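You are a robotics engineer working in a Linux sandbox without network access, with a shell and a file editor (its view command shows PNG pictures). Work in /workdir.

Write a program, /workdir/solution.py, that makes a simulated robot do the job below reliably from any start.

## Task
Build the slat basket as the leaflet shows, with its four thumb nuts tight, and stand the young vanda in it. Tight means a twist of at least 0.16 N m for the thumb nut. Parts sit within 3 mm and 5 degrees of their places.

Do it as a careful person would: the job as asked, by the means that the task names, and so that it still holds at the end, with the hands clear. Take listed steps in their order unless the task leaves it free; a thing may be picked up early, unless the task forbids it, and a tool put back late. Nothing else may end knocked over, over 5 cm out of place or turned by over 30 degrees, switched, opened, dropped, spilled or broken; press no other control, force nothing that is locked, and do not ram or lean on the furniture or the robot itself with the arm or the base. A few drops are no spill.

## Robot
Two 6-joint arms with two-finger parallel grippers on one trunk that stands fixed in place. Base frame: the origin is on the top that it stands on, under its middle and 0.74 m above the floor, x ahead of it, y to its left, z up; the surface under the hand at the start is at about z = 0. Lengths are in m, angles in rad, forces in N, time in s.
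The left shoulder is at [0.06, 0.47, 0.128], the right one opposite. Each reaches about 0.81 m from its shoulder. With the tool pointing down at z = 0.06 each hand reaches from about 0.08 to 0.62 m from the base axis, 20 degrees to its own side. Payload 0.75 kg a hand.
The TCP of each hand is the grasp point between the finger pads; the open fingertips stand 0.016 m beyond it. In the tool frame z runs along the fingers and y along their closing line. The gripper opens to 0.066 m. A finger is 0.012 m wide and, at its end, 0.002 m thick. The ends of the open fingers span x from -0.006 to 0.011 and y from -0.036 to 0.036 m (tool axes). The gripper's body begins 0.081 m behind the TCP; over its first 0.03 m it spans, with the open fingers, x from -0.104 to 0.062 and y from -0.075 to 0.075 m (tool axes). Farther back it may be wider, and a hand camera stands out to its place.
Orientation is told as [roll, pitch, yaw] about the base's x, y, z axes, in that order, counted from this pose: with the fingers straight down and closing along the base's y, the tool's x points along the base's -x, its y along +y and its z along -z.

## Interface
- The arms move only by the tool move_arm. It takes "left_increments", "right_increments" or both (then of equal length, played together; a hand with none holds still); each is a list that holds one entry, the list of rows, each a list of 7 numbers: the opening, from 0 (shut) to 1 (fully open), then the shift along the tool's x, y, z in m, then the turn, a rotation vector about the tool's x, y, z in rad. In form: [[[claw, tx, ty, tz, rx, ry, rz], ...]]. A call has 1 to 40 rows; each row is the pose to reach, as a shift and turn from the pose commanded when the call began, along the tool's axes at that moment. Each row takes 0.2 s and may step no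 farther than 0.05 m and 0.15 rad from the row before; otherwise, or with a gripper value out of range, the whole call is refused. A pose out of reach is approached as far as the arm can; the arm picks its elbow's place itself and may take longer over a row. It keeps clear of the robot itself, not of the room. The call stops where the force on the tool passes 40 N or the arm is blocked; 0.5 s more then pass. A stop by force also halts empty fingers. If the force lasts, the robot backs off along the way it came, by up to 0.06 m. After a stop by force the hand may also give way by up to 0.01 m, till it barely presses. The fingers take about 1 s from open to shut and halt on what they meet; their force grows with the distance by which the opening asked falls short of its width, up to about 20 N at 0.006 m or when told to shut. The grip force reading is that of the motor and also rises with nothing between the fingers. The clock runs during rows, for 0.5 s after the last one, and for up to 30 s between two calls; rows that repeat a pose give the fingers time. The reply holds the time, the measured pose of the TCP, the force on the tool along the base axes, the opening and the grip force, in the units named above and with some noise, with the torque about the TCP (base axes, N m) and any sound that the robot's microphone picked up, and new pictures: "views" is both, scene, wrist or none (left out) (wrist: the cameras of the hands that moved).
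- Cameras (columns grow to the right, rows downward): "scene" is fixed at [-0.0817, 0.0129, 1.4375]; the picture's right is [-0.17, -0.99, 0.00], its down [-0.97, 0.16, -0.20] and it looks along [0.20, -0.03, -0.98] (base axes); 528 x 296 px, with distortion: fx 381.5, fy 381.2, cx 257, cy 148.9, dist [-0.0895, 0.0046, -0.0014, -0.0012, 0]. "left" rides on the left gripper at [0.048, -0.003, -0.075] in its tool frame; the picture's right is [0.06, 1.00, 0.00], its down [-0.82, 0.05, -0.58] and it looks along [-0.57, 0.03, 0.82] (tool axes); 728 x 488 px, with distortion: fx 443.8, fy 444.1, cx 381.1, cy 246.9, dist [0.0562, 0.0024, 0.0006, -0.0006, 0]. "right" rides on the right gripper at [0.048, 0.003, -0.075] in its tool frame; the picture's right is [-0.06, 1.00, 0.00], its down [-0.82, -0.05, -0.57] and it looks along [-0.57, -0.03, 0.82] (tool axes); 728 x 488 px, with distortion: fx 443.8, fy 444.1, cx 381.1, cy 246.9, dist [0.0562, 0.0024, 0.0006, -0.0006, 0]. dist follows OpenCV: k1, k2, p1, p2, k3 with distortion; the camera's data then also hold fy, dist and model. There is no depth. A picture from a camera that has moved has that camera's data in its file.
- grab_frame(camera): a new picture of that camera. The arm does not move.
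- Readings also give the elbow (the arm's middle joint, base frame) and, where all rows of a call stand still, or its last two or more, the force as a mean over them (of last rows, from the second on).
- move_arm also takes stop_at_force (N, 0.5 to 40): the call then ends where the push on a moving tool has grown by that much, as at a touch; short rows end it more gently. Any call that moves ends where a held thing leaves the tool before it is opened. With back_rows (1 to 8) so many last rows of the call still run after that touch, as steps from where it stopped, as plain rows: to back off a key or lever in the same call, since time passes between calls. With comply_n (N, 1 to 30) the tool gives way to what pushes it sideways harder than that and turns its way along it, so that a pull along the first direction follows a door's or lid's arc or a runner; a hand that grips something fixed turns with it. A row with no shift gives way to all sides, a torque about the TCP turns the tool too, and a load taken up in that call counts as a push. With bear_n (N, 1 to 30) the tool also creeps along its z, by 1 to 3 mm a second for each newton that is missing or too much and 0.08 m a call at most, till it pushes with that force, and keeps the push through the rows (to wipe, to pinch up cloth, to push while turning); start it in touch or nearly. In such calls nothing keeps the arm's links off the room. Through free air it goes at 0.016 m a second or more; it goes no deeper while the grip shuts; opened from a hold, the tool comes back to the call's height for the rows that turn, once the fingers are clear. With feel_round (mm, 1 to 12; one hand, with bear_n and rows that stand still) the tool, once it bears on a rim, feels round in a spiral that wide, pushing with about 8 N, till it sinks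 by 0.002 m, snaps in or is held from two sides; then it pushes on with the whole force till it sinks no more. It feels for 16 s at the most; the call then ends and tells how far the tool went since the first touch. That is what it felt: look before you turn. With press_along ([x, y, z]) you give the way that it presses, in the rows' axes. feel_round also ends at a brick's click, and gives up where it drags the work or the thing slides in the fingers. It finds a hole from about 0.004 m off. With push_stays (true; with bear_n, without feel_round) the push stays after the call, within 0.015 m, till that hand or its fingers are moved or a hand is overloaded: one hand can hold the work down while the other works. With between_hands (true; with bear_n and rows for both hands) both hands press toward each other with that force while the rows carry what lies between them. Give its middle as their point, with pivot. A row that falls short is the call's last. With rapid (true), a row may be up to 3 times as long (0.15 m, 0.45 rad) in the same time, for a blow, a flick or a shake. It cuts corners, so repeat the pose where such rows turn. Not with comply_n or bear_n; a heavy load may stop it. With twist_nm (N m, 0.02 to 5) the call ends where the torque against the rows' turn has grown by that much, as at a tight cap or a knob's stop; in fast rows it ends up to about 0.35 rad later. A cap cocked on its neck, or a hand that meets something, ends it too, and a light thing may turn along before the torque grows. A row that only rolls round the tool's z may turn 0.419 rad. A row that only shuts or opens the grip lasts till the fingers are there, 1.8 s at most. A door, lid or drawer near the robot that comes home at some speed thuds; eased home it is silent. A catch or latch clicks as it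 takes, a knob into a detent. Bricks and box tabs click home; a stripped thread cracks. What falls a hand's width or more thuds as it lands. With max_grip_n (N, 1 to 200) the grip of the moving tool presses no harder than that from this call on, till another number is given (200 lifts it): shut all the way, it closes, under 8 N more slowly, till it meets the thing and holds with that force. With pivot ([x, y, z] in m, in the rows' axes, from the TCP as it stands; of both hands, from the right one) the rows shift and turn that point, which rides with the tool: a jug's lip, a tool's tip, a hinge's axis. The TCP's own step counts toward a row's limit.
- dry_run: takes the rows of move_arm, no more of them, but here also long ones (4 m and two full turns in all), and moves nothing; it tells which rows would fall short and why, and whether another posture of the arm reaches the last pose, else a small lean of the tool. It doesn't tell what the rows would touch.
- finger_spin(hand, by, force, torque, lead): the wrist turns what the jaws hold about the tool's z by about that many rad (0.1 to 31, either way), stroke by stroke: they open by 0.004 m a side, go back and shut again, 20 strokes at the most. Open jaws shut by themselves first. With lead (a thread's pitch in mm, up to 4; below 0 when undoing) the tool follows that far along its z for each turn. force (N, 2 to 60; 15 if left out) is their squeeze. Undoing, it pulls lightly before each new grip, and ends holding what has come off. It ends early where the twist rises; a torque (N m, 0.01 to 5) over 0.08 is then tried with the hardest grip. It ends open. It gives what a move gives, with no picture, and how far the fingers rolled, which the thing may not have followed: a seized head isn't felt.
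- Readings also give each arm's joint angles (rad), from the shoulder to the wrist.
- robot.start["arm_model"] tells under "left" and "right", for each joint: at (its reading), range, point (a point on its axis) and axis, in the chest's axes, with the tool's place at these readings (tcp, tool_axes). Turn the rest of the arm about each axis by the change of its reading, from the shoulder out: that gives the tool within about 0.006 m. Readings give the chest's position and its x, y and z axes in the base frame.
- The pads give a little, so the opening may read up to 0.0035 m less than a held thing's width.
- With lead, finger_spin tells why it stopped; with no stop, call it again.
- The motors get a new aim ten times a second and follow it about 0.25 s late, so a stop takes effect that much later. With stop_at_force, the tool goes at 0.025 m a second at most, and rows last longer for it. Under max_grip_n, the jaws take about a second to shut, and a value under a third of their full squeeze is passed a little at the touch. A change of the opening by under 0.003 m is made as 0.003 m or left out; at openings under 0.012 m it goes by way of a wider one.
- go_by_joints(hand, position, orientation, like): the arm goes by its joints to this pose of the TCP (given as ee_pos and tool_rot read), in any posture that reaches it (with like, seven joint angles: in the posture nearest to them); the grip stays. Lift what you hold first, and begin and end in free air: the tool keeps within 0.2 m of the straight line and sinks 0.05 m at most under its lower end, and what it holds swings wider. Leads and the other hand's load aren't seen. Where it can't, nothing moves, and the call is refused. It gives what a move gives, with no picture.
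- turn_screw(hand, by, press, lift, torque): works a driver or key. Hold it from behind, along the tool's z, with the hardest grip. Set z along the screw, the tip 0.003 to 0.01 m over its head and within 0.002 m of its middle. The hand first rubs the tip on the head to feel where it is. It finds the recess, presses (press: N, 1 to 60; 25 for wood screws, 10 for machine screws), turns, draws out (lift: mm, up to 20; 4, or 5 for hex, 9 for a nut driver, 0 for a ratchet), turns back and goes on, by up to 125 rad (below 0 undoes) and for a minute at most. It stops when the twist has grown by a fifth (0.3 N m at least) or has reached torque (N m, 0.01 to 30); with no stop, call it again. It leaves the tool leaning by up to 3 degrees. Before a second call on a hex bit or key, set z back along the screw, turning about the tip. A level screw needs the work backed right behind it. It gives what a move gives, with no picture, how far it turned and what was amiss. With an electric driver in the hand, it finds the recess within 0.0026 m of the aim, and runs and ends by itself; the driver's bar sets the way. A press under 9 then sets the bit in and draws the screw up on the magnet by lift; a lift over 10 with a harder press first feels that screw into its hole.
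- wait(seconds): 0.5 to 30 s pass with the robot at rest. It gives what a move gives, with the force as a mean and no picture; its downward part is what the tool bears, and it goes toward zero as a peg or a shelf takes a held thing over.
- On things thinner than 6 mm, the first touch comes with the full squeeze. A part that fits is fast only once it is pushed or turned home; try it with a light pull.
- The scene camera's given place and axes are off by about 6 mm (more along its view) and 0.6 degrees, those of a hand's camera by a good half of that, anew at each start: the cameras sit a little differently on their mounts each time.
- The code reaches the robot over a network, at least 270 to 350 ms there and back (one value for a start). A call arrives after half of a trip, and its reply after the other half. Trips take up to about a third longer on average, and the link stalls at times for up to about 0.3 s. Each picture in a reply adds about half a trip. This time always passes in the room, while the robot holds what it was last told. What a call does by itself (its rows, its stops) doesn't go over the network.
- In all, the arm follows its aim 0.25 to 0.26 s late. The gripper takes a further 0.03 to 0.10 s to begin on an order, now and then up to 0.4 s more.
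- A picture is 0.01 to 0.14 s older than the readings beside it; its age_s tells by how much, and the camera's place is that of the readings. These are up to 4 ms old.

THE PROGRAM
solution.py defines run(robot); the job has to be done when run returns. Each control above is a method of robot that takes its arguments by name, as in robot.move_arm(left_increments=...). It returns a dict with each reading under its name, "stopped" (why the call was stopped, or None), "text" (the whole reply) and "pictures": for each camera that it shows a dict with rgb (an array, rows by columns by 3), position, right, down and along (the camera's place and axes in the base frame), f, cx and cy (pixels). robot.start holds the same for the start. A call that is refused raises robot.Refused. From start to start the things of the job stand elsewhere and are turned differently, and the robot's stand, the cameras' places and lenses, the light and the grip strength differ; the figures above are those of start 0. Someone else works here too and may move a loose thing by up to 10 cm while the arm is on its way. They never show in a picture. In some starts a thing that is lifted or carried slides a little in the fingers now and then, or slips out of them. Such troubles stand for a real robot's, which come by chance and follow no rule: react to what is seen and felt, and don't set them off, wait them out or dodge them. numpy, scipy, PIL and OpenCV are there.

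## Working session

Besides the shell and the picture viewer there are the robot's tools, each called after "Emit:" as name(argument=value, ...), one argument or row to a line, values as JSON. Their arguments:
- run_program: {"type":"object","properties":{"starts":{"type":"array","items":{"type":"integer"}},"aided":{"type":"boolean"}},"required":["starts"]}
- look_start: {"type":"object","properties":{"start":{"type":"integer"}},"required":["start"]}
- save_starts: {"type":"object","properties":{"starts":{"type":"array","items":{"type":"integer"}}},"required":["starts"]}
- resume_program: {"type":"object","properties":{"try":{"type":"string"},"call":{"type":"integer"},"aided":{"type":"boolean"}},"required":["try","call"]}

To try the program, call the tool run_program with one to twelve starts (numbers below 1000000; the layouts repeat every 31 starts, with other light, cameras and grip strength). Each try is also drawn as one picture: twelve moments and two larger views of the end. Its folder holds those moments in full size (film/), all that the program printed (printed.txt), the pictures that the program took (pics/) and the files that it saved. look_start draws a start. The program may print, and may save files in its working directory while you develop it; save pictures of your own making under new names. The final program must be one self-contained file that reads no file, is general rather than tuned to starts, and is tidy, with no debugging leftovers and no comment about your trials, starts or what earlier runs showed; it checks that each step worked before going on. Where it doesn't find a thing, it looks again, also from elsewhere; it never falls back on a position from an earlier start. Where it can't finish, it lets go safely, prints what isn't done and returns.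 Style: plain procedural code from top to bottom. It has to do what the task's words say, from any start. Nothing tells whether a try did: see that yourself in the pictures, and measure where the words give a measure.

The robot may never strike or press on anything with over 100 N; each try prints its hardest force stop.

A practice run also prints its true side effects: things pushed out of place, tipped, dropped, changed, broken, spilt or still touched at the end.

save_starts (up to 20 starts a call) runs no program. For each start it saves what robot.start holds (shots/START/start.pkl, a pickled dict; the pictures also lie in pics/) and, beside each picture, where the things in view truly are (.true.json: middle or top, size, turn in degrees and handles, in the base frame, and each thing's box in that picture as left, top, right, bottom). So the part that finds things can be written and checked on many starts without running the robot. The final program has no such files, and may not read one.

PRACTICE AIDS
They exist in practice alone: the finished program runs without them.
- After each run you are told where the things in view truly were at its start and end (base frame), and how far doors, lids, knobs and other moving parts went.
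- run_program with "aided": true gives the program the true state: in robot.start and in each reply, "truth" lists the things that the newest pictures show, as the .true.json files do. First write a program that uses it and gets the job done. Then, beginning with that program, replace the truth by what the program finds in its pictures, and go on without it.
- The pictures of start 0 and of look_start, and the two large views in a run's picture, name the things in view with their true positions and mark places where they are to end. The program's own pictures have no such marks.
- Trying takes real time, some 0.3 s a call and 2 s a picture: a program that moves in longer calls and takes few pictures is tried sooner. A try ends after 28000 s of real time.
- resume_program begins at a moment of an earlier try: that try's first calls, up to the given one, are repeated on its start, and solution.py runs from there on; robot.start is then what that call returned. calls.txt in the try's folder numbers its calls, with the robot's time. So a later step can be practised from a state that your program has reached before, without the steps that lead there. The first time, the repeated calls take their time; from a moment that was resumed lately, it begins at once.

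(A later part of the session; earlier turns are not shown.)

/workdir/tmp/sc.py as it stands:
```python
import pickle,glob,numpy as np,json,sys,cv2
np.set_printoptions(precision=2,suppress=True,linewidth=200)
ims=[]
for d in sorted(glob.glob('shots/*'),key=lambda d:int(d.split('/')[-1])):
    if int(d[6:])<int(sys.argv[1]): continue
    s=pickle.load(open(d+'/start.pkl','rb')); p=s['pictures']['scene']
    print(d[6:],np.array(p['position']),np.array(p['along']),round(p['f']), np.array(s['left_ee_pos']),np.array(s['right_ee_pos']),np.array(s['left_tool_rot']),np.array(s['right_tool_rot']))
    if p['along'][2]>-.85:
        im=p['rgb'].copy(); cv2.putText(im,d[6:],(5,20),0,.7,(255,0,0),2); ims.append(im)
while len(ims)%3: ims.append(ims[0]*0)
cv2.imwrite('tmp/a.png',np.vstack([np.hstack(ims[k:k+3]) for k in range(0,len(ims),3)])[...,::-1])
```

```bash
cd /workdir; python3 tmp/sc.py 31 | awk '{print $1,$2,$3,$4,$5,$6,$7,$8,$9}' | tail -22; cat dev/m_est.py
```

```text
114 [-0.03 -0.02 1.1 ] [ 0.27 -0. -0.96]
115 [-0.14 0.06 1.47] [ 0.32 -0.03 -0.95] 382
116 [-0.21 -0.23 1.42] [ 0.35 0.19 -0.92] 382
117 [0.04 0.21 1.07] [ 0.27 -0.23 -0.93] 271
118 [-0.34 -0.51 0.87] [ 0.54 0.45 -0.71] 382
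119 [-0.06 -0.37 1.38] [ 0.26 0.21 -0.94] 382
120 [0.04 0.13 1.15] [ 0.2 -0.03 -0.98] 306
121 [-0.02 -0.22 1.2 ] [ 0.21 0.03 -0.98]
122 [-0.17 0.07 1.08] [ 0.39 -0.04 -0.92] 376
123 [-0.02 0.06 1.09] [ 0.23 0.01 -0.97] 341
124 [-0.13 0.04 1.06] [ 0.31 -0.07 -0.95] 302
125 [-0.18 0. 1.12] [ 0.42 -0. -0.91] 382
126 [ 0.09 -0.1 1.1 ] [ 0.15 0.07
127 [-0.11 -0.42 0.89] [ 0.46 0.43 -0.78] 307
128 [0.01 0.05 1.12] [ 0.24 -0. -0.97] 344
129 [0.08 0.13 1.09] [ 0.21 -0.18 -0.96] 307
130 [ 0.01 -0.12 1.12] [ 0.22 0.15 -0.96]
131 [ 0.07 -0.37 1.11] [ 0.2 0.24 -0.95]
132 [-0.08 0.02 1.43] [ 0.3 -0.03 -0.95] 382
133 [-0.13 0.27 1.46] [ 0.32 -0.22 -0.92] 372
134 [-0.09 0. 0.65] [ 0.53 0.03 -0.85] 254
135 [0.01 0.01 1.16] [ 0.2 -0.03 -0.98] 304
from m_shape import *

# ---------------------------------------------------------------- what is known: the arms' errors and the things' places
# One Gaussian holds, for each arm, six joint offsets, four flex gains and the camera's mount, then x, y and yaw of each thing.

ARM_SPREAD = np.array([.02, .02, .02, .03, .04, .04] + [.02, .02, .05, .05] + [.002, .002, .004, .005, .005, .005])
ARM_SLOT = {'left': slice(0, 16), 'right': slice(16, 32)}
SLOTS = 48
PICTURE_SPREAD = np.diag(np.array([.0003] * 3 + [.0012] * 3) ** 2)
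FIT_SPREAD = np.diag(np.array([.00015] * 3 + [.01, .003, .001]) ** 2)


def new_belief():
    return np.zeros(32 + 3 * SLOTS), np.diag(np.r_[ARM_SPREAD, ARM_SPREAD, np.ones(3 * SLOTS)] ** 2)


def gravity_loads(side, q):
    """Rough gravity torques on the second to the fifth joint."""
    shoulder, elbow, wrist, tcp = arm_frames(side, q)
    masses = [elbow[..., :3, 3], wrist[..., :3, 3], (wrist[..., :3, 3] + tcp[..., :3, 3]) / 2]
    joints = [(shoulder, 1, masses), (elbow, 1, masses[1:]), (elbow @ shift(z=FOREARM), 2, masses[2:]), (wrist, 1, masses[2:])]
    return np.stack([sum((np.cross(m - T[..., :3, 3], [0, 0, -1]) * T[..., :3, axis]).sum(-1) for m in loads) / len(loads) for T, axis, loads in joints], -1)


def joint_errors(side, q, errors):
    flex = gravity_loads(side, q) * errors[..., 6:10]
    return errors[..., :6] + np.concatenate([0 * flex[..., :1], flex, 0 * flex[..., :1]], -1)


def true_pose(job, side, q):
    return forward(side, q + joint_errors(side, q, job.mean[ARM_SLOT[side]]))


def joints_for(job, side, T):
    """The joint readings at which the TCP truly has the pose T."""
    q = solve_joints(side, T)
    return q - joint_errors(side, q, job.mean[ARM_SLOT[side]])


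def camera_mount(side, errors):
    return MOUNT[side] @ twist_pose(errors[10:])


def camera_pose(view, errors):
    return forward(view.side, view.q + joint_errors(view.side, view.q, errors)) @ camera_mount(view.side, errors)


def camera_of(job, view):
    return view.camera if view.side == 'scene' else camera_pose(view, job.mean[ARM_SLOT[view.side]])


def adjoint(T):
    A = np.zeros((6, 6))
    A[:3, :3] = A[3:, 3:] = T[:3, :3]
    A[:3, 3:] = np.cross(T[:3, 3], T[:3, :3].T).T
    return A


def camera_motion(job, view):
    """The camera's pose and its twist, in its own frame, for a change of each entry of the belief."""
    errors = job.mean[ARM_SLOT[view.side]]
    camera = camera_pose(view, errors)
    J = np.zeros((6, len(job.mean)))
    J[:, ARM_SLOT[view.side]] = np.array([pose_twist(inverse(camera) @ camera_pose(view, errors + d)) for d in np.eye(16) * 1e-6]).T * 1e6
    return camera, J


def pose_of(job, thing):
    return flat_pose(*job.mean[thing.slot]) @ thing.lie


def put_thing(job, thing, T, spread=.02):
    """Forgets where the thing was and takes it to be near T; only a stray keeps the height and the tilt of T."""
    job.mean[thing.slot] = T[0, 3], T[1, 3], yaw_of(T)
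    job.cover[thing.slot, :] = job.cover[:, thing.slot] = 0
    job.cover[thing.slot, thing.slot] = np.diag([spread, spread, 10 * spread]) ** 2
    thing.lie = inverse(flat_pose(*job.mean[thing.slot])) @ T if thing.stray else np.eye(4)


def add_thing(job, kind, T, stray=False):
    taken = [thing.slot.start for thing in job.things]
    first = next(k for k in range(32, len(job.mean), 3) if k not in taken)
    job.things.append(Record(kind=kind, slot=slice(first, first + 3), stray=stray, seen=0, missed=0, tries=0))
    job.things[-1].name, job.names = job.names, job.names + 1  #D
    put_thing(job, job.things[-1], T)
    return job.things[-1]


def among(thing, things):
    return any(thing is other for other in things)


def drop_thing(job, thing):
    job.last_place[thing.kind] = pose_of(job, thing)[:2, 3]
    job.things = [other for other in job.things if other is not thing]


def expected(job, camera, motion, thing):
    """The thing's pose in the camera's frame, how it depends on the belief and on the picture's own error, and its covariance."""
    B = pose_of(job, thing)
    T = inverse(camera) @ B
    A = adjoint(inverse(T))
    J = -A @ motion
    J[:2, thing.slot.start:thing.slot.start + 2] = B[:2, :2].T
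    J[5, thing.slot.start + 2] = 1
    return T, J, A, J @ job.cover @ J.T + A @ PICTURE_SPREAD @ A.T + FIT_SPREAD


def absorb(job, J, miss, noise):
    PJ = job.cover @ J.T
    gain = np.linalg.solve(J @ PJ + noise, PJ.T).T
    job.mean += gain @ miss
    job.cover -= gain @ PJ.T
    job.cover = (job.cover + job.cover.T) / 2


def surprise(fit, T, spread):
    miss = fit.offset - pose_twist(inverse(fit.T) @ T)
    return miss, miss @ np.linalg.solve(spread + fit.cover, miss)


def learn(job, view, sightings):
    """Updates the belief from the things fitted in one picture; a thing far from where it was expected has been moved."""
    camera, motion = camera_motion(job, view)
    rows = []
    for thing, fit in sightings:
        for _ in range(2):
            T, J, A, spread = expected(job, camera, motion, thing)
            miss, size = surprise(fit, T, spread)
            if size < 30:
                rows.append((J, miss, A, fit.cover + FIT_SPREAD))
                break
            put_thing(job, thing, camera @ fit.T)
        thing.seen, thing.missed = thing.seen + 1, 0
    if rows:
        J, miss, A, noise = zip(*rows)
        absorb(job, np.vstack(J), np.concatenate(miss), block_diag(*noise) + np.vstack(A) @ PICTURE_SPREAD @ np.vstack(A).T)


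def learn_mount(job, view):
    """The fingers' outline tells how the camera sits on the hand."""
    slot = np.arange(len(job.mean))[ARM_SLOT[view.side]][10:]
    mount = MOUNT[view.side] @ twist_pose(job.mean[slot])
    A = adjoint(mount)
    bare = Record(**{**vars(view), 'masked': np.zeros_like(view.masked)})
    fit = fit_edges(bare, finger_shape(view.width), inverse(mount), A @ np.diag(ARM_SPREAD[10:] ** 2) @ A.T, reach=36)
    if fit and fit.support > .8:
        J = np.zeros((6, len(job.mean)))
        J[:, slot] = -A
        absorb(job, J, surprise(fit, inverse(mount), np.eye(6))[0], 2 * fit.cover + np.diag([.0003] * 3 + [.006] * 3) ** 2)
        return True
    return False


def hand_view(job, reply, side):
    view = plain_view(reply['pictures'][side])
    view.side, view.q, view.width = side, solve_joints(side, read_pose(reply, side)), reply[side + '_grip_width']
    hide_fingers(job, view)
    return view


def hide_fingers(job, view):
    view.masked = finger_mask(view, camera_mount(view.side, job.mean[ARM_SLOT[view.side]]), view.width)


def scene_view(picture):
    view = plain_view(picture)
    view.side, view.camera = 'scene', given_camera(picture)
    return view
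```

View /workdir/tmp/a.png

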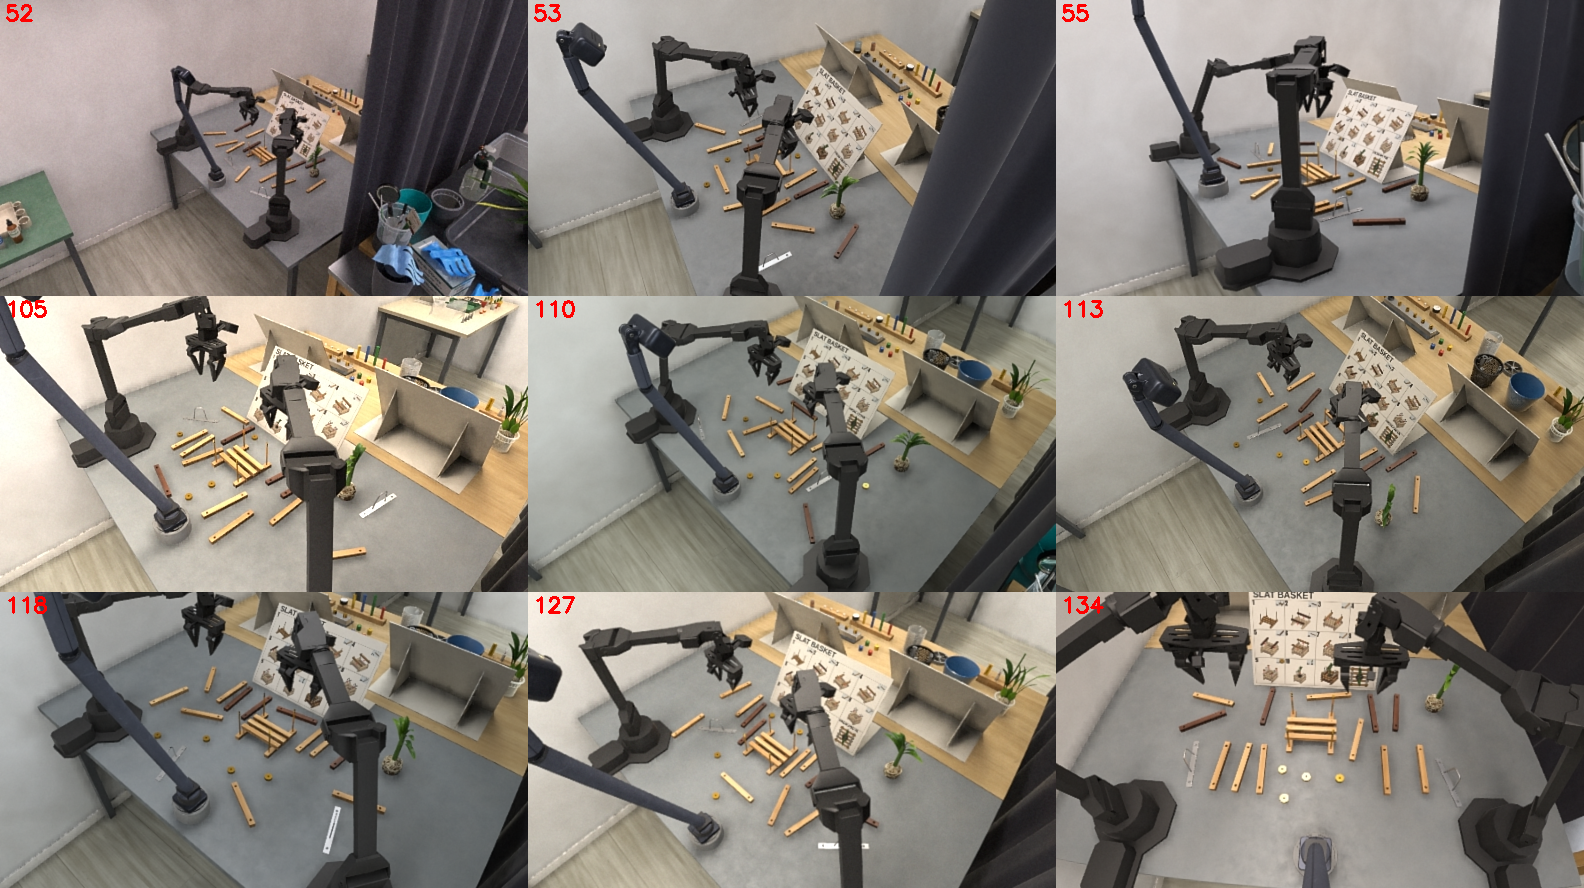

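```bash
cd /workdir; grep -h leaflet runs/02[69]_start*/dbg.txt | cut -c1-60 | awk '{$1="";$2="";print}' | tr '\n' ';'; echo; echo == 44; awk '$1>=300' runs/029_start44/dbg.txt | grep -v -E '  aim|change' | cut -c1-170 | tail -70
```

```text
  leaflet [193. -6.] base [367. 35.];  leaflet [190. 3.] base [352. -19.];  leaflet [190. -18.] base [361. 92.];  leaflet [196. 48.] base [292. 101.];  leaflet [196. 6.] base [343. -58.];  leaflet [190. 9.] base [301. 71.];  leaflet [190. 0.] base [358. -67.];  leaflet [187. -3.] base [355. 35.];  leaflet [190. 3.] base [346. -67.];  leaflet [196. -24.] base [355. 38.];  leaflet [193. 15.] base [328. -22.];  leaflet [190. -3.] base [310. 92.];  leaflet [190. 3.] base [343. 176.];  leaflet [187. 3.] base [337. 26.];  leaflet [193. 21.] base [361. -73.];  leaflet [190. 3.] base [355. -67.];  leaflet [184. 12.] base [340. 29.];  leaflet [190. 6.] base [346. 68.];  leaflet [190. 6.] base [367. 29.];  leaflet [187. -6.] base [343. 35.];  leaflet [208. 39.] base [361. 11.];  leaflet [238. 0.] base [331. 23.];  leaflet [187. 9.] base [373. 35.];  leaflet [166. 105.] base [ 16. -679.];  leaflet [208. 87.] base [ -26. -661.];  leaflet [283. 129.] base [ 541. -676.];  leaflet [193. 105.] base [ -11. -679.];
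== 44
300 762s basket followed [-0.2 -0.5] 0.15
305 775s basket fit 1056 0.79 [-1.9 -0.7 -0.8 -1.3 -0.2 10. ]
305 775s verify 64 1.00 [-0.4 -0.   5.   0.5 -0.5  0. ] base [343.5 185.5   8.2]
306 781s basket fit 1192 0.79 [ 0.8  0.8 -0.8 -3.7 -4.4  0.2]
306 781s verify 64 1.00 [-0.1 -0.5  6.2  0.2  0.4 -0. ] base [343.8 185.8   8.1]
306 781s NUT False [0.1 0.5 6.2]
310 793s lowered [0.5 0.5 0.4]
311 794s press plan right -0.04 396 spot [-41. -60. 100.] axis [ 0.1  0.4 -0.9] gap 38.31
315 804s lowered [1.2 0.6 1.9]
316 806s pressed lever [   0.  -653.7 -400.9   27.4  -99.8    0. ] cmd [ 0.  55.2 24.5 -7.5 32.5  0. ] got [ 0.3  3.2 -5.1 -0.4 10.  -2.4] F [4.8 9.7 4.8] [ 3.9  8.3 23.1
317 808s   centre [-1.5  0.9  2.3] 0.92 nut [ 60.4  59.7 105.9] z 125.80
319 812s STOPPED out of reach M [-12.  -1.   3.] lead [  0.6 -10.6  -6.8  -0.5   4.4 357.1] 0.17 ['left hand out of reach, approached as far as the arm can: row 5 (row 5:
321 814s strokes -0.62 w 22.00 F [-3.6 -8.8 -1.1]
323 818s basket followed [-0.2 -0.1] -0.03
328 830s basket fit 1211 0.78 [-0.5 -0.6 -0.7 -6.5 -1.3  6.8]
328 830s verify 64 0.98 [-0.6 -0.1  5.2  0.1 -0.4  0. ] base [342.9 185.   14.4]
329 835s basket fit 1027 0.74 [ 0.2  0.2 -0.5 -3.2 -0.4  0. ]
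329 835s verify 64 1.00 [-0.7 -0.   5.2 -0.3 -0.4  0. ] base [343.  185.   14.3]
329 835s NUT False [0.7 0.  5.2]
333 844s lowered [ 0.4  0.3 -0.1]
334 846s press plan right -0.09 379 spot [-41. -60. 100.] axis [ 0.3  0.5 -0.8] gap 36.02
338 857s lowered [-0.7  1.4  1.6]
339 858s pressed lever [   0.  -657.  -420.3  -16.8 -121.4    0. ] cmd [ 0.  43.8 28.  11.5 41.6  0. ] got [ 2.1  0.1  1.7 -6.5  6.   0.3] F [1.  2.1 4.8] [ 5.7 15.3 25.1
340 860s   centre [-1.7  0.7  0.8] 0.86 nut [ 59.8  58.8 106.4] z 124.74
341 862s STOPPED out of reach M [-24. -16.   6.] lead [  2.7 -14.1  -5.9  -0.7   0.4 360.1] 0.17 ['left hand out of reach, approached as far as the arm can: row 5 (row 5:
343 865s strokes 2.84 w 21.70 F [-3.1 -9.3 -1.1]
345 868s basket followed [-0.  -0.2] 0.08
350 881s basket fit 1113 0.80 [-0.8 -0.6 -0.4 -2.8 -6.3  9.7]
350 881s verify 64 1.00 [-0.4  0.2  5.1  0.2 -0.4  0. ] base [341.9 184.2  25.4]
351 888s basket fit 1163 0.69 [ 0.2 -0.1 -0.9 -8.4 -6.5 -3.7]
351 888s verify 64 1.00 [ 0.1  0.2  5.5 -0.1  0.7 -0. ] base [341.9 184.1  23.6]
351 888s NUT False [-0.1 -0.2  5.5]
355 901s lowered [ 0.2 -0.4  0.6]
356 903s press plan right -0.16 406 spot [-41. -60. 100.] axis [ 0.   0.5 -0.9] gap 36.89
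360 913s lowered [0.8 0.3 1.8]
361 915s pressed lever [   0.  -649.6 -407.4   50.4 -102.8    0. ] cmd [  0.   63.6  29.4 -20.9  41.1   0. ] got [-0.3 -2.1  3.5 -2.7  8.8 -1.2] F [ 7.2 16.1  3.7] [ 5.  
362 916s   centre [-2.5  1.4  0.3] 0.90 nut [ 59.6  57.2 107.4] z 125.34
364 920s STOPPED out of reach M [14. 31.  2.] lead [  0.9 -15.1  -5.6  -3.7  -1.5 334.9] 0.17 ['left hand out of reach, approached as far as the arm can: row 5 (row 5: jo
366 922s strokes -0.57 w 20.50 F [-1.9 -2.4  0.3]
368 926s basket followed [-0.1 -0.1] -0.01
373 939s basket fit 1203 0.74 [-1.  -1.   0.3  2.  -2.9 12. ]
373 939s verify 64 1.00 [-0.   1.1  5.7 -0.6 -0.2  0. ] base [340.8 183.1  35.4]
374 943s basket fit 1183 0.75 [-0.9 -1.4  0.1 -5.  -0.1  1.2]
374 943s verify 64 0.98 [-0.1  0.1  5.5 -0.4 -0.1  0. ] base [340.5 182.3  36.3]
374 943s NUT False [ 0.1 -0.1  5.5]
378 952s lowered [ 0.7 -0.1  0.6]
379 953s press plan right -0.12 429 spot [-41. -60. 100.] axis [ 0.3  0.4 -0.8] gap 36.54
383 964s lowered [0.3 0.9 1. ]
384 966s pressed lever [   0.  -653.2 -417.8  -21.9 -118.5    0. ] cmd [ 0.  50.8 32.5  8.  49.8  0. ] got [-0.3 -0.6 -2.9  1.9 22.6 -7.2] F [-0.7 -1.5  4.4] [ 0.2  0.1 2
385 968s   centre [-4.   1.5  0.5] 0.97 nut [ 58.8  56.4 107.2] z 125.31
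387 971s   centre [-1.9  0.4  1.5] 0.91 nut [ 58.4  57.2 106.3] z 125.42
388 973s STOPPED out of reach M [ 4. 14.  5.] lead [  1.7 -14.4  -4.5  -3.2  -1.3 317.5] 0.17 ['left hand out of reach, approached as far as the arm can: row 5 (row 5: jo
390 975s strokes 3.03 w 22.00 F [-3.2 -6.   1. ]
392 979s basket followed [-0.1 -0.2] 0.02
397 993s basket fit 1299 0.73 [-1.5 -2.8  0.1 -5.  -1.8 20.7]
397 993s verify 64 0.44 [-0.4  0.1 -4.1 -0.2 -0.   0. ] base [338.9 179.4  57.3]
398 999s basket fit 1270 0.80 [-0.3 -0.3 -0.6 -5.7 -3.7 -4.1]
398 999s verify 64 1.00 [ 0.1  0.1  5.4 -0.1  0.5 -0. ] base [338.7 179.3  55.4]
398 999s NUT False [-0.1 -0.1  5.4]
402 1010s lowered [ 0.3 -0.5  0.7]
```

```bash
cd /workdir; echo == 52; grep -v -E '  aim|change|sink|lowered|basket fit|held|gripped|engage|seated|verify' runs/029_start52/dbg.txt | cut -c1-150 | tail -75
```

```text
== 52
342 898s take left pale 22 True [ 0.2  2.6 45.1]
353 922s PLAN pale 11 left 26 1.00 grip [-24.    0.   19.1] axis [ -5.    0.  -99.9] drop 0
354 930s take left pale 26 False [0. 0. 0.]
358 949s look round [220. -20.] 3 ['pale']
358 949s    stray fit 183 0.90 [214.7 -27.3  18. ] [ 91.4 -38.7  11.9]
358 949s    stray fit 169 0.97 [216.6 -23.   14.1] [ 91.5 -38.2  13.4]
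358 949s    stray fit
358 949s    stray fit
358 949s    stray fit
358 949s    stray fit
358 949s    stray fit
358 949s    stray fit
358 949s move ('right', 'pale', 27, np.float64(2.3928305071481955), array([100., -60.]), array([ 20. , -14.1,   7. ]), array([-0.1,  1. , -0. ]))
359 960s    stray fit 83 0.88 [216.8 -22.9  12.6] [ 91.4 -38.4  13.2]
359 960s take right pale 27 True [ -0.1   1.5 -35.7]
371 989s PLAN pale 11 left 28 1.00 grip [-24.    0.   19.1] axis [ -5.    0.  -99.9] drop 0
373 1003s take left pale 28 False [-0.  0. -0.]
377 1024s look round [100. -60.] 3 ['pale']
377 1024s    stray fit 183 0.97 [113.4 -60.8  14.5] [-30.3  95.2   4.2]
377 1024s    stray fit 169 1.00 [102.9 -44.4  10.1] [ 31.7 -94.8   2.8]
377 1024s    stray fit 239 0.79 [ 84.4 -45.3   6.4] [ 28.2 -84.  -46.4]
377 1024s    stray fit 164 0.76 [ 79.2 -51.7  19.6] [ 31.8 -94.7   4.1]
377 1024s    stray fit 155 0.83 [127.8 -57.8  16.5] [-33.8  94.    4.7]
377 1024s    stray fit 164 0.77 [124.7 -36.6  18.9] [ 31.7 -94.8   4. ]
377 1024s    stray fit 113 0.62 [347.3 -37.2   5. ] [  9.6 -26.8  95.9]
377 1024s    stray fit 152 0.52 [335.7 -36.2   9.2] [ 7.4 -1.5 99.7]
377 1024s move ('left', 'pale', 29, np.float64(1.8457902606576682), array([220., -20.]), array([-20., -13.,   7.]), array([ 0.,  1., -0.]))
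380 1046s    stray fit 83 1.00 [108.1 -41.2  12.9] [ 31.6 -94.9   2.4]
380 1046s take left pale 29 True [-5.9 -2.8 -7.3]
391 1069s PLAN pale 11 left 30 1.00 grip [-24.    0.   19.1] axis [ -5.    0.  -99.9] drop 0
392 1077s take left pale 30 False [0. 0. 0.]
396 1096s look round [220. -20.] 3 ['pale']
396 1096s    stray fit 169 1.00 [217.4 -24.6  11.5] [ 92.5 -36.2  11.5]
396 1096s    stray fit 182 0.97 [233.4 -31.8  12.2] [-93.7  34.6   3.9]
396 1096s    stray fit 169 0.76 [242.5 -13.2  16.2] [-93.7  34.6   4.9]
396 1096s    stray fit 164 0.85 [222.7  -7.9  19.5] [ 92.3 -36.4  12.6]
396 1096s    stray fit 183 0.73 [205.9 -51.1  18.3] [ 92.4 -36.1  12.7]
396 1096s    stray fit 171 0.67 [221.5 -66.3  15.8] [-93.1  36.2   4. ]
396 1096s    stray fit
396 1096s    stray fit
396 1096s move ('right', 'pale', 31, np.float64(2.0932199954986572), array([ 80., -80.]), array([ 20., -13.,   7.]), array([ 0.,  1., -0.]))
397 1109s    stray fit 83 1.00 [214.5 -31.4  14.2] [ 92.7 -36.7   8.1]
397 1109s take right pale 31 True [  7.3  -3.1 -51.8]
409 1137s PLAN pale 11 left 32 1.59 grip [-24.    0.   19.1] axis [ -5.    0.  -99.9] drop 0
411 1150s take left pale 32 False [0. 0. 0.]
415 1171s look round [ 80. -80.] 3 ['pale']
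415 1171s    stray fit 183 0.99 [ 72.8 -83.2  16.2] [-69.2  72.2   0.9]
415 1171s    stray fit 164 1.00 [ 70.2 -85.3  10.7] [-68.4  70.7  18. ]
415 1171s    stray fit 72 0.35 [340.  -45.1   6.7] [ 6.  -0.5 99.8]
415 1171s    stray fit 97 0.49 [339.4 -57.2  11.2] [ 9.1 98.  17.7]
415 1171s    stray fit
415 1171s    stray fit
415 1171s    stray fit
415 1171s    stray fit 96 0.12 [313.4 -46.3   5.3] [ 4.7 14.4 98.8]
415 1171s move ('right', 'pale', 33, np.float64(2.0082027367595456), array([220., -20.]), array([-20., -13.,   7.]), array([ 0.,  1., -0.]))
417 1185s    stray fit 101 0.85 [ 64.9 -88.5  12.9] [-68.8  71.4  12.9]
417 1185s take right pale 33 True [ -6.1  -1.5 -68.4]
429 1212s EXTRA the right forearm leant on something, up to 4 N 
429 1212s STOPPED out of reach M [ 16. -11.  19.] lead [  77.6   39.3 -174.7   -6.4  114.4  -64.6] 0.13 ["right hand out of reach, approached as far a
431 1214s PLAN pale 11 left 34 1.00 grip [-24.    0.   19.1] axis [ -5.    0.  -99.9] drop 0
434 1230s take left pale 34 False [0. 0. 0.]
439 1256s look round [220. -20.] 3 ['pale']
439 1256s    stray fit 171 0.99 [216.8 -22.7   8.4] [ 92.9 -36.8   2.5]
439 1256s    stray fit 139 0.96 [232.2 -29.3  11.6] [-91.7  39.6   4.2]
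439 1256s    stray fit
439 1256s    stray fit
439 1256s    stray fit 68 0.79 [344.2 -39.2   7.4] [13.2 11.9 98.4]
439 1256s    stray fit 72 0.46 [324.4 -48.5   4.5] [ 6.5 99.8 -1.8]
439 1256s    stray fit 80 0.76 [405.1 -32.1   5.9] [ -3.8 -99.9   3.8]
439 1256s    stray fit
439 1256s move ('right', 'pale', 35, np.float64(1.5), array([100., -80.]), array([ 20., -13.,   7.]), array([ 0.,  1., -0.]))
440 1267s    stray fit 84 1.00 [213.5 -28.7  13.6] [ 92.7 -37.3   2. ]
440 1267s take right pale 35 True [  6.7  -5.4 -26.3]
452 1295s PLAN pale 11 left 36 1.00 grip [-24.    0.   19.1] axis [ -5.    0.  -99.9] drop 0
454 1308s take left pale 36 False [0. 0. 0.]
```

```bash
cd /workdir; echo == 54; grep -v -E '  aim|change|sink|lowered|basket fit|held|gripped|engage|seated|verify' runs/029_start54/dbg.txt | cut -c1-150 | tail -75
```

```text
== 54
234 621s take left dark 23 True [ -7.   -5.  -15.3]
245 647s PLAN dark 7 left 25 0.50 grip [-24.    0.   19.1] axis [ -5.    0.  -99.9] drop 0
247 662s take left dark 25 False [0. 0. 0.]
250 676s look round [180.  80.] 3 ['dark']
250 676s    stray fit 183 0.96 [174.7  83.4  12.2] [-31.6 -94.9  -0.4]
250 676s    stray fit 171 1.00 [177.   82.9  11.4] [-30.1 -95.4  -0.4]
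250 676s    stray fit 241 0.78 [156.8  74.1  13.1] [33.1 94.4  0.4]
250 676s    stray fit 183 0.69 [154.   91.6  15.9] [-30.  -95.4   0.5]
250 676s    stray fit 169 0.83 [180.6  80.7  14.6] [-30.2 -93.7  17.5]
250 676s    stray fit 171 0.74 [202.6  75.4  15.2] [-31.4 -94.9   0. ]
250 676s    stray fit
250 676s    stray fit
250 676s move ('left', 'dark', 27, np.float64(2.6671430685015944), array([ 80., 140.]), array([ 46. , -14.1,   7. ]), array([-0.1,  1. , -0. ]))
251 683s    stray fit 95 1.00 [169.3  84.2  13.5] [-31.3 -95.   -0.3]
251 683s take left dark 27 True [  7.7  -2.5 -52.9]
263 716s PLAN dark 7 left 28 0.50 grip [-24.    0.   19.1] axis [ -5.    0.  -99.9] drop 0
264 724s take left dark 28 False [-0. -0.  0.]
267 741s look round [ 80. 140.] 3 ['dark']
267 741s    stray fit 183 0.96 [ 80.8 144.3  12.5] [ 40.6 -91.4  -1.4]
267 741s    stray fit 169 0.97 [ 79.2 142.6  10.9] [ 40.1 -91.5   4.9]
267 741s    stray fit 183 0.80 [ 64.6 136.   12. ] [ 39.6 -90.9  12.6]
267 741s    stray fit 164 0.85 [ 65.6 136.9  14.7] [ 40.2 -91.4   5.4]
267 741s    stray fit 169 0.73 [100.9 152.3  12.9] [ 40.4 -91.4   5.1]
267 741s    stray fit 239 0.84 [ 95.7 135.3  15.1] [-41.1  91.2   1.1]
267 741s    stray fit 143 0.64 [137.1 151.8  13.2] [-40.2  90.9 -10.9]
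267 741s    stray fit 169 0.60 [137.3 151.4  12.3] [-39.7  90.1 -17.7]
267 741s move ('left', 'dark', 29, np.float64(1.932379298878167), array([240., -20.]), array([-20., -13.,   7.]), array([ 0.,  1., -0.]))
268 750s    stray fit 83 1.00 [ 85.2 145.3  13.8] [ 40.2 -91.5   3.5]
268 750s take left dark 29 True [-6.4 -3.2 45.8]
279 774s STOPPED out of reach M [-20.  -6. -24.] lead [ -64.1   42.7 -194.3    8.3  124.6   66.8] 0.18 ["left hand out of reach, approached as far as 
281 776s PLAN dark 7 left 30 1.00 grip [-24.    0.   19.1] axis [ -5.    0.  -99.9] drop 0
282 780s take left dark 30 False [ 0.  0. -0.]
286 800s look round [240. -20.] 3 ['dark']
286 800s    stray fit 178 0.96 [260.1 -17.2  11.4] [-92.9 -36.9  -0.3]
286 800s    stray fit 164 0.99 [244.6 -21.6  12. ] [92.7 37.4 -0.4]
286 800s    stray fit 75 0.95 [371.8 -38.8   5.2] [ 6.3 15.8 98.5]
286 800s    stray fit
286 800s    stray fit
286 800s    stray fit
286 800s    stray fit
286 800s    stray fit 110 0.18 [427.4  26.1   9.7] [-8.2 -3.6 99.6]
286 800s move ('left', 'dark', 31, np.float64(1.89), array([ 80., 100.]), array([-46., -13.,   7.]), array([ 0.,  1., -0.]))
289 820s    stray fit 113 0.98 [245.  -21.1  11.3] [93.1 36.4  0.6]
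289 820s take left dark 31 True [ -0.3   0.7 -15.6]
301 850s PLAN dark 7 left 32 0.50 grip [-24.    0.   19.1] axis [ -5.    0.  -99.9] drop 0
303 864s take left dark 32 False [-0. -0.  0.]
306 879s look round [ 80. 100.] 3 ['dark']
306 879s    stray fit 172 0.98 [74.3 94.9 10.7] [-71.6 -69.4   7.2]
306 879s    stray fit 183 0.96 [61.1 85.5 12.2] [71.2 70.2  0.9]
306 879s    stray fit 183 0.75 [69.  77.2 12.6] [72.3 69.1  1.3]
306 879s    stray fit 169 0.76 [93.1 75.8 13.1] [-71.6 -69.4   7.9]
306 879s    stray fit 183 0.73 [ 56.1 114.4  15.5] [-71.7 -69.3   7.9]
306 879s    stray fit 183 0.64 [ 36.9 109.8  13.4] [71.2 70.2  0.9]
306 879s    stray fit
306 879s    stray fit
306 879s move ('left', 'dark', 33, np.float64(1.5), array([180.,  80.]), array([-20., -13.,   7.]), array([ 0.,  1., -0.]))
308 894s    stray fit 85 0.98 [78.3 91.2 13.7] [-71.6 -69.6   4.8]
308 894s take left dark 33 True [ -5.5  -2.9 -18.8]
320 929s PLAN dark 7 left 34 0.50 grip [-24.    0.   19.1] axis [ -5.    0.  -99.9] drop 0
322 944s take left dark 34 False [0. 0. 0.]
325 959s forget strap 20 8 True [122.9 314.2]
325 959s look round [180.  80.] 3 ['dark']
325 959s    stray fit 183 0.99 [174.1  77.2   9.6] [-39.3 -92.    1.2]
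325 959s    stray fit 183 0.96 [175.4  76.3  12.9] [-38.2 -92.4  -0.8]
325 959s    stray fit 183 0.73 [191.8  71.1  12.6] [-39.1 -92.    1.8]
325 959s    stray fit 183 0.96 [175.8  76.4  14.1] [-38.  -92.5  -0.7]
325 959s    stray fit 171 0.68 [136.   74.1  13.7] [39.1 92.   1. ]
325 959s    stray fit 171 0.71 [148.4  89.7  13.3] [-36.1 -93.2   2. ]
325 959s    stray fit 183 0.61 [214.9  61.1  12.1] [-39.3 -91.9   2. ]
325 959s    stray fit 172 0.69 [223.8  39.9  12.3] [39.4 91.9  1.2]
325 959s move ('left', 'dark', 36, np.float64(1.5), array([ 80., 140.]), array([-20., -13.,   7.]), array([ 0.,  1., -0.]))
327 975s    stray fit 85 1.00 [179.7  73.9  13.5] [-38.8 -92.1   1.1]
327 975s take left dark 36 True [-6.4 -4.  16.4]
338 1000s PLAN dark 7 left 37 0.50 grip [-24.    0.   19.1] axis [ -5.    0.  -99.9] drop 0
339 1005s take left dark 37 False [-0. -0.  0.]
```

```bash
cd /workdir; wc -l dev/m_*.py; df -h /workdir | tail -1; cat dev/m_look.py
```

```text
   167 dev/m_edge.py
   169 dev/m_est.py
   355 dev/m_find.py
   136 dev/m_job.py
   126 dev/m_kin.py
   211 dev/m_look.py
   157 dev/m_move.py
   281 dev/m_nut.py
   303 dev/m_part.py
   159 dev/m_plan.py
   149 dev/m_rods.py
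    57 dev/m_shape.py
  2270 total
/dev/vda        252G   28G   55G  34% /
from m_find import *

# ---------------------------------------------------------------- looking about

KIT = {'pale': 8, 'dark': 4, 'strap': 2, 'nut': 4, 'vanda': 1}


def free_hand(job, arm):
    """Gets the other arm out of the way."""
    if not other_arm(job, arm).load:
        park(job, other_arm(job, arm))


def shown_points(job, arm, poses, points, farthest):
    cameras = poses @ camera_mount(arm.side, job.mean[ARM_SLOT[arm.side]])
    seen = carry(inverse(cameras), points)
    return in_sight(job.open_view[arm.side], project(arm.view, seen), 22) & (norm(seen) < farthest) & (seen[..., 2] > .05)


def look_at(job, arm, points, distance, weights=None, leans=(-.55, .1), unlike=(), least=.3, floor=0., haste=.05, bearing=None):
    """Takes a picture from where the open hand's camera shows most of the points; tells which those are."""
    weights, count = np.full(len(points), 1 / len(points)) if weights is None else weights, 900
    yaws = job.dice.uniform(-np.pi, np.pi, count) if bearing is None else bearing + np.pi * np.arange(count) + job.dice.uniform(-.3, .3, count)
    poses = hand_pose(0., 0., 0., yaws, job.dice.uniform(*leans, count), job.dice.uniform(-.25, .25, count))
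    ray = pixel_rays(arm.view, arm.view.centre * job.dice.uniform([.9, .4], [1.1, 1.1], (count, 2)))
    aim = np.einsum('nij,nj->ni', poses[:, :3, :3], carry(MOUNT[arm.side], distance * ray / norm(ray)[:, None]))
    near = weights * np.exp(-np.maximum(norm(points[:, :2] - SHOULDER[arm.side][:2]), .55) / .05)
    poses[:, :3, 3] = points[job.dice.choice(len(points), count, p=near / near.sum())] - aim
    q = joints_for(job, arm.side, poses)
    poses, q = poses[joint_room(q) > .1], q[joint_room(q) > .1]
    shown = shown_points(job, arm, poses, points, 1.4 * distance)
    alike = sum(np.exp(-norm(poses[:, :3, 0] - T[:3, 0]) ** 2) + np.exp(-norm((poses[:, :3, 3] - T[:3, 3]) / .12) ** 2) for T in unlike)
    score = shown @ weights - .4 * alike - haste * np.abs(q - arm.q) @ [2, 2, 2, 1, 1, 1]
    balls, solids = room_balls(job), hand_solids(FULL_OPEN)
    for k in np.argsort(-score):
        if shown[k] @ weights > least and clearance(job, arm.side, q[k], solids, balls, floor)[0] > TRAVEL_GAP:
            free_hand(job, arm)
            if travel(job, arm, q[k], True, floor, FULL_OPEN):
                return shown[k]
    return None


def meet_base(job):
    """Finds the base and the leaflet, and gauges both arms on the base."""
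    scene = scene_view(job.robot.grab_frame(camera='scene')['pictures']['scene'])
    job.grey['scene'] = table_grey(job, [scene])
    job.base = add_thing(job, 'base', np.eye(4))
    for guess in base_guesses(job, scene):
        put_thing(job, job.base, guess)
        job.room = shift(*guess[:2, 3])
        job.leaflet = find_leaflet(job, scene)
        job.leaflet_balls = leaflet_balls(job.room @ shift(*job.leaflet))
        log('leaflet', job.leaflet * 1000, 'base', guess[:2, 3] * 1000)  #D
        fits = [base_looks(job, arm) for arm in job.arms.values()]
        if all(fits):
            prior = job.cover.copy()
            for view, fit in 3 * (fits[0] + fits[1]):
                job.cover = prior.copy() if fit is fits[0][0][1] else job.cover
                learn(job, view, [(job.base, facing_like(job, view, job.base, fit))])
            job.room = shift(*job.mean[job.base.slot][:2])
            job.leaflet_balls = leaflet_balls(job.room @ shift(*job.leaflet))
            log('base', job.mean[job.base.slot] * 1000, *[np.degrees(job.mean[ARM_SLOT[s]][:6]) for s in SIDES])  #D
            return True
    return False


def base_looks(job, arm):
    poses, views, fits = [], [], []
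    while len(fits) < 3 and len(poses) < len(fits) + 3:
        if look_at(job, arm, carry(pose_of(job, job.base), BASE[0][::9, :3]), .38, leans=(-.5, .3), unlike=poses, floor=ABOVE_ALL) is None:
            break
        poses, views = poses + [tool_pose(job, arm)], views + [arm.view]
        learn_mount(job, arm.view)
        job.grey[arm.side] = table_grey(job, views)
        hide_fingers(job, arm.view)
        fit = find_base(job, arm.view)
        log('base look', arm.side, *(fit and (fit.count, fit.support) or ()))  #D
        fits += [(arm.view, fit)] * bool(fit)
    return fits


def missing(job):
    """The kinds of which fewer have been found than the job still needs."""
    return [kind for kind, count in KIT.items() if sum(thing.kind == kind for thing in job.things) + sum(sort == kind for sort, _ in job.placed) < count]


def survey(job, rounds=3):
    """Looks over the whole table, and again from elsewhere while something is missing."""
    cells, views = table_cells(job), []
    need = np.ones(len(cells))
    for again in range(rounds):
        for arm in sorted(job.arms.values(), key=lambda arm: arm.parked):
            own = norm(cells[:, :2] - SHOULDER[arm.side][:2]) < norm(cells[:, :2] - SHOULDER[other_arm(job, arm).side][:2]) + .05
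            for _ in range(8):
                shown = look_at(job, arm, cells, .44, (need + 1e-6) * own / 100, least=.14, floor=ABOVE_ALL, haste=.012)
                if shown is None:
                    break
                need[shown] *= .12
                views.append(arm.view)
                note_things(job, arm.view)
                if again and not missing(job):
                    return True
        for kind in missing(job):
            if kind == 'vanda':
                meet_vanda(job, views)
            elif job.surveyed and views:
                meet_stray(job, views, kind)
        log('survey', len(views), [(kind, [thing.seen for thing in job.things if thing.kind == kind]) for kind in KIT])  #D
        job.surveyed = True
        if not missing(job):
            return True
        need = np.sqrt(need)
    return False


def look_round(job, place, radius=.13):
    """Pictures of the table round a place, from several sides, till nothing is missing."""
    cells, arm, poses, views = table_cells(job), nearest_arm(job, place), [], []
    cells = cells[norm(cells[:, :2] - place) < radius]
    weights = np.exp(-(norm(cells[:, :2] - place) / radius) ** 2)
    while len(views) < 3 and len(cells) and missing(job):
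        shown = look_at(job, arm, cells, .33, weights / weights.sum(), unlike=poses, least=.15, floor=ABOVE_ALL * ('vanda' in missing(job)))
        if shown is None:
            break
        weights[shown] *= .4
        poses, views = poses + [tool_pose(job, arm)], views + [arm.view]
        note_things(job, arm.view)
    log('look round', place * 1000, len(views), missing(job))  #D
    return views


def nearest_arm(job, place):
    return min(job.arms.values(), key=lambda arm: norm(SHOULDER[arm.side][:2] - place[:2]))


def gauge_vanda(job, T, floor=0.):
    """The vanda's pose from close pictures round T, two of them slanting under its leaves; None if it isn't there."""
    arm, poses, views = nearest_arm(job, T[:3, 3]), [], []
    for bearing in (yaw_of(T) - .85, yaw_of(T) + .85, None, None, None):
        leans, points = (-.4, .3) if bearing is None else (.25, .6), carry(T, BALLS['vanda'][:, :3])
        if len(views) < 3 and look_at(job, arm, points, .28, leans=leans, unlike=poses, least=.6, floor=floor, haste=.02, bearing=bearing) is not None:
            poses, views = poses + [tool_pose(job, arm)], views + [arm.view]
            if inside_basket(job, T):
                locate_basket(job, arm.view, [(VANDA_BOXES, inverse(camera_of(job, arm.view)) @ T)], .001)
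    T, green = fit_vanda(job, views, T, .012)
    if green < .6 * len(views):
        T, green = max((T, green + .1 * len(views)), fit_vanda(job, views, T, .03, True), key=lambda fit: fit[1])
    T = centre_stem(job, views, T)
    log('gauge vanda', len(views), green, T[:3, 3] * 1000, np.degrees(yaw_of(T)), T[:3, 2] * 100)  #D
    for k, view in enumerate(views):  #D
        picture(f'vanda{k}', spots_on(view, carry(inverse(camera_of(job, view)) @ T, VANDA)))  #D
    return T if len(views) > 1 and green > .5 * len(views) else None


def spots_on(view, points):  #D
    im = view.rgb.copy()  #D
    for p in project(view, points):  #D
        cv2.circle(im, (int(p[0] * 16), int(p[1] * 16)), 24, (0, 255, 255), -1, cv2.LINE_AA, 4)  #D
    return im  #D


def meet_vanda(job, views):
    """Enters the vanda, if these pictures show it, or if it stands in the basket where it was last."""
    inside = 'vanda' in job.last_place and inside_basket(job, shift(*job.last_place['vanda']))
    T = gauge_vanda(job, pose_of(job, job.base) @ shift(z=FLOOR_TOP), ABOVE_ALL) if inside else None
    if T is None and views:
        T = find_vanda(job, views)
        T = None if T is None else gauge_vanda(job, T, ABOVE_ALL)
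    if T is not None:
        job.things = [thing for thing in job.things if thing is job.base or thing.seen > 2 or norm((pose_of(job, thing) - T)[:2, 3]) > .07]
        add_thing(job, 'vanda', T, stray=True)


def locate_basket(job, view, screens=(), doubt=.004):
    """Fits the basket as built so far, searching about as far as doubt; tells how well the picture agrees, None if it shows too little."""
    T, _, _, spread = expected(job, *camera_motion(job, view), job.base)
    spread = 4 * spread + body_spread(doubt, doubt, .0003, .002, .002, 7 * doubt)
    fit = search_fit(view, basket_shape(job), T, spread, int(3000 * doubt), .9 if screens else .72, screens, .04)
    log('basket fit', *(fit and (fit.count, fit.support, pose_twist(inverse(T) @ fit.T) * 1000) or ()))  #D
    if not fit or fit.count < 100:
        return None
    if fit.support > .62:
        picture('basket', overlay(view, fit))  #D
        learn(job, view, [(job.base, facing_like(job, view, job.base, fit))])
    return fit.support


def overlay(view, fit):  #D
    im, px = view.rgb.copy(), project(view, carry(fit.T, fit.points))  #D
    for p, m in zip(px, fit.matched):  #D
        cv2.circle(im, (int(p[0] * 16), int(p[1] * 16)), 20, (0, 255, 255) if m else (255, 0, 255), -1, cv2.LINE_AA, 4)  #D
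    return im  #D


def base_may_have_moved(job, by):
    job.cover[job.base.slot, job.base.slot] += np.diag([by, by, 8 * by]) ** 2
    job.base_known = False


def check_basket(job, arm, focus=None, unlike=()):
    """Looks at the basket till it has been fitted."""
    poses = list(unlike)
    for doubt in (.004, .012, .03, .06):
        points = carry(pose_of(job, job.base), BASE[0][::12, :3] if focus is None else np.vstack([BASE[0][::24, :3], focus]))
        if look_at(job, arm, points, .27 + 2 * doubt, unlike=poses, leans=(-.55, .2), haste=.12) is None:
            break
        poses.append(tool_pose(job, arm))
        job.base_known = (locate_basket(job, arm.view, doubt=doubt) or 0) > .62
        if job.base_known:
            return True
    return False
```

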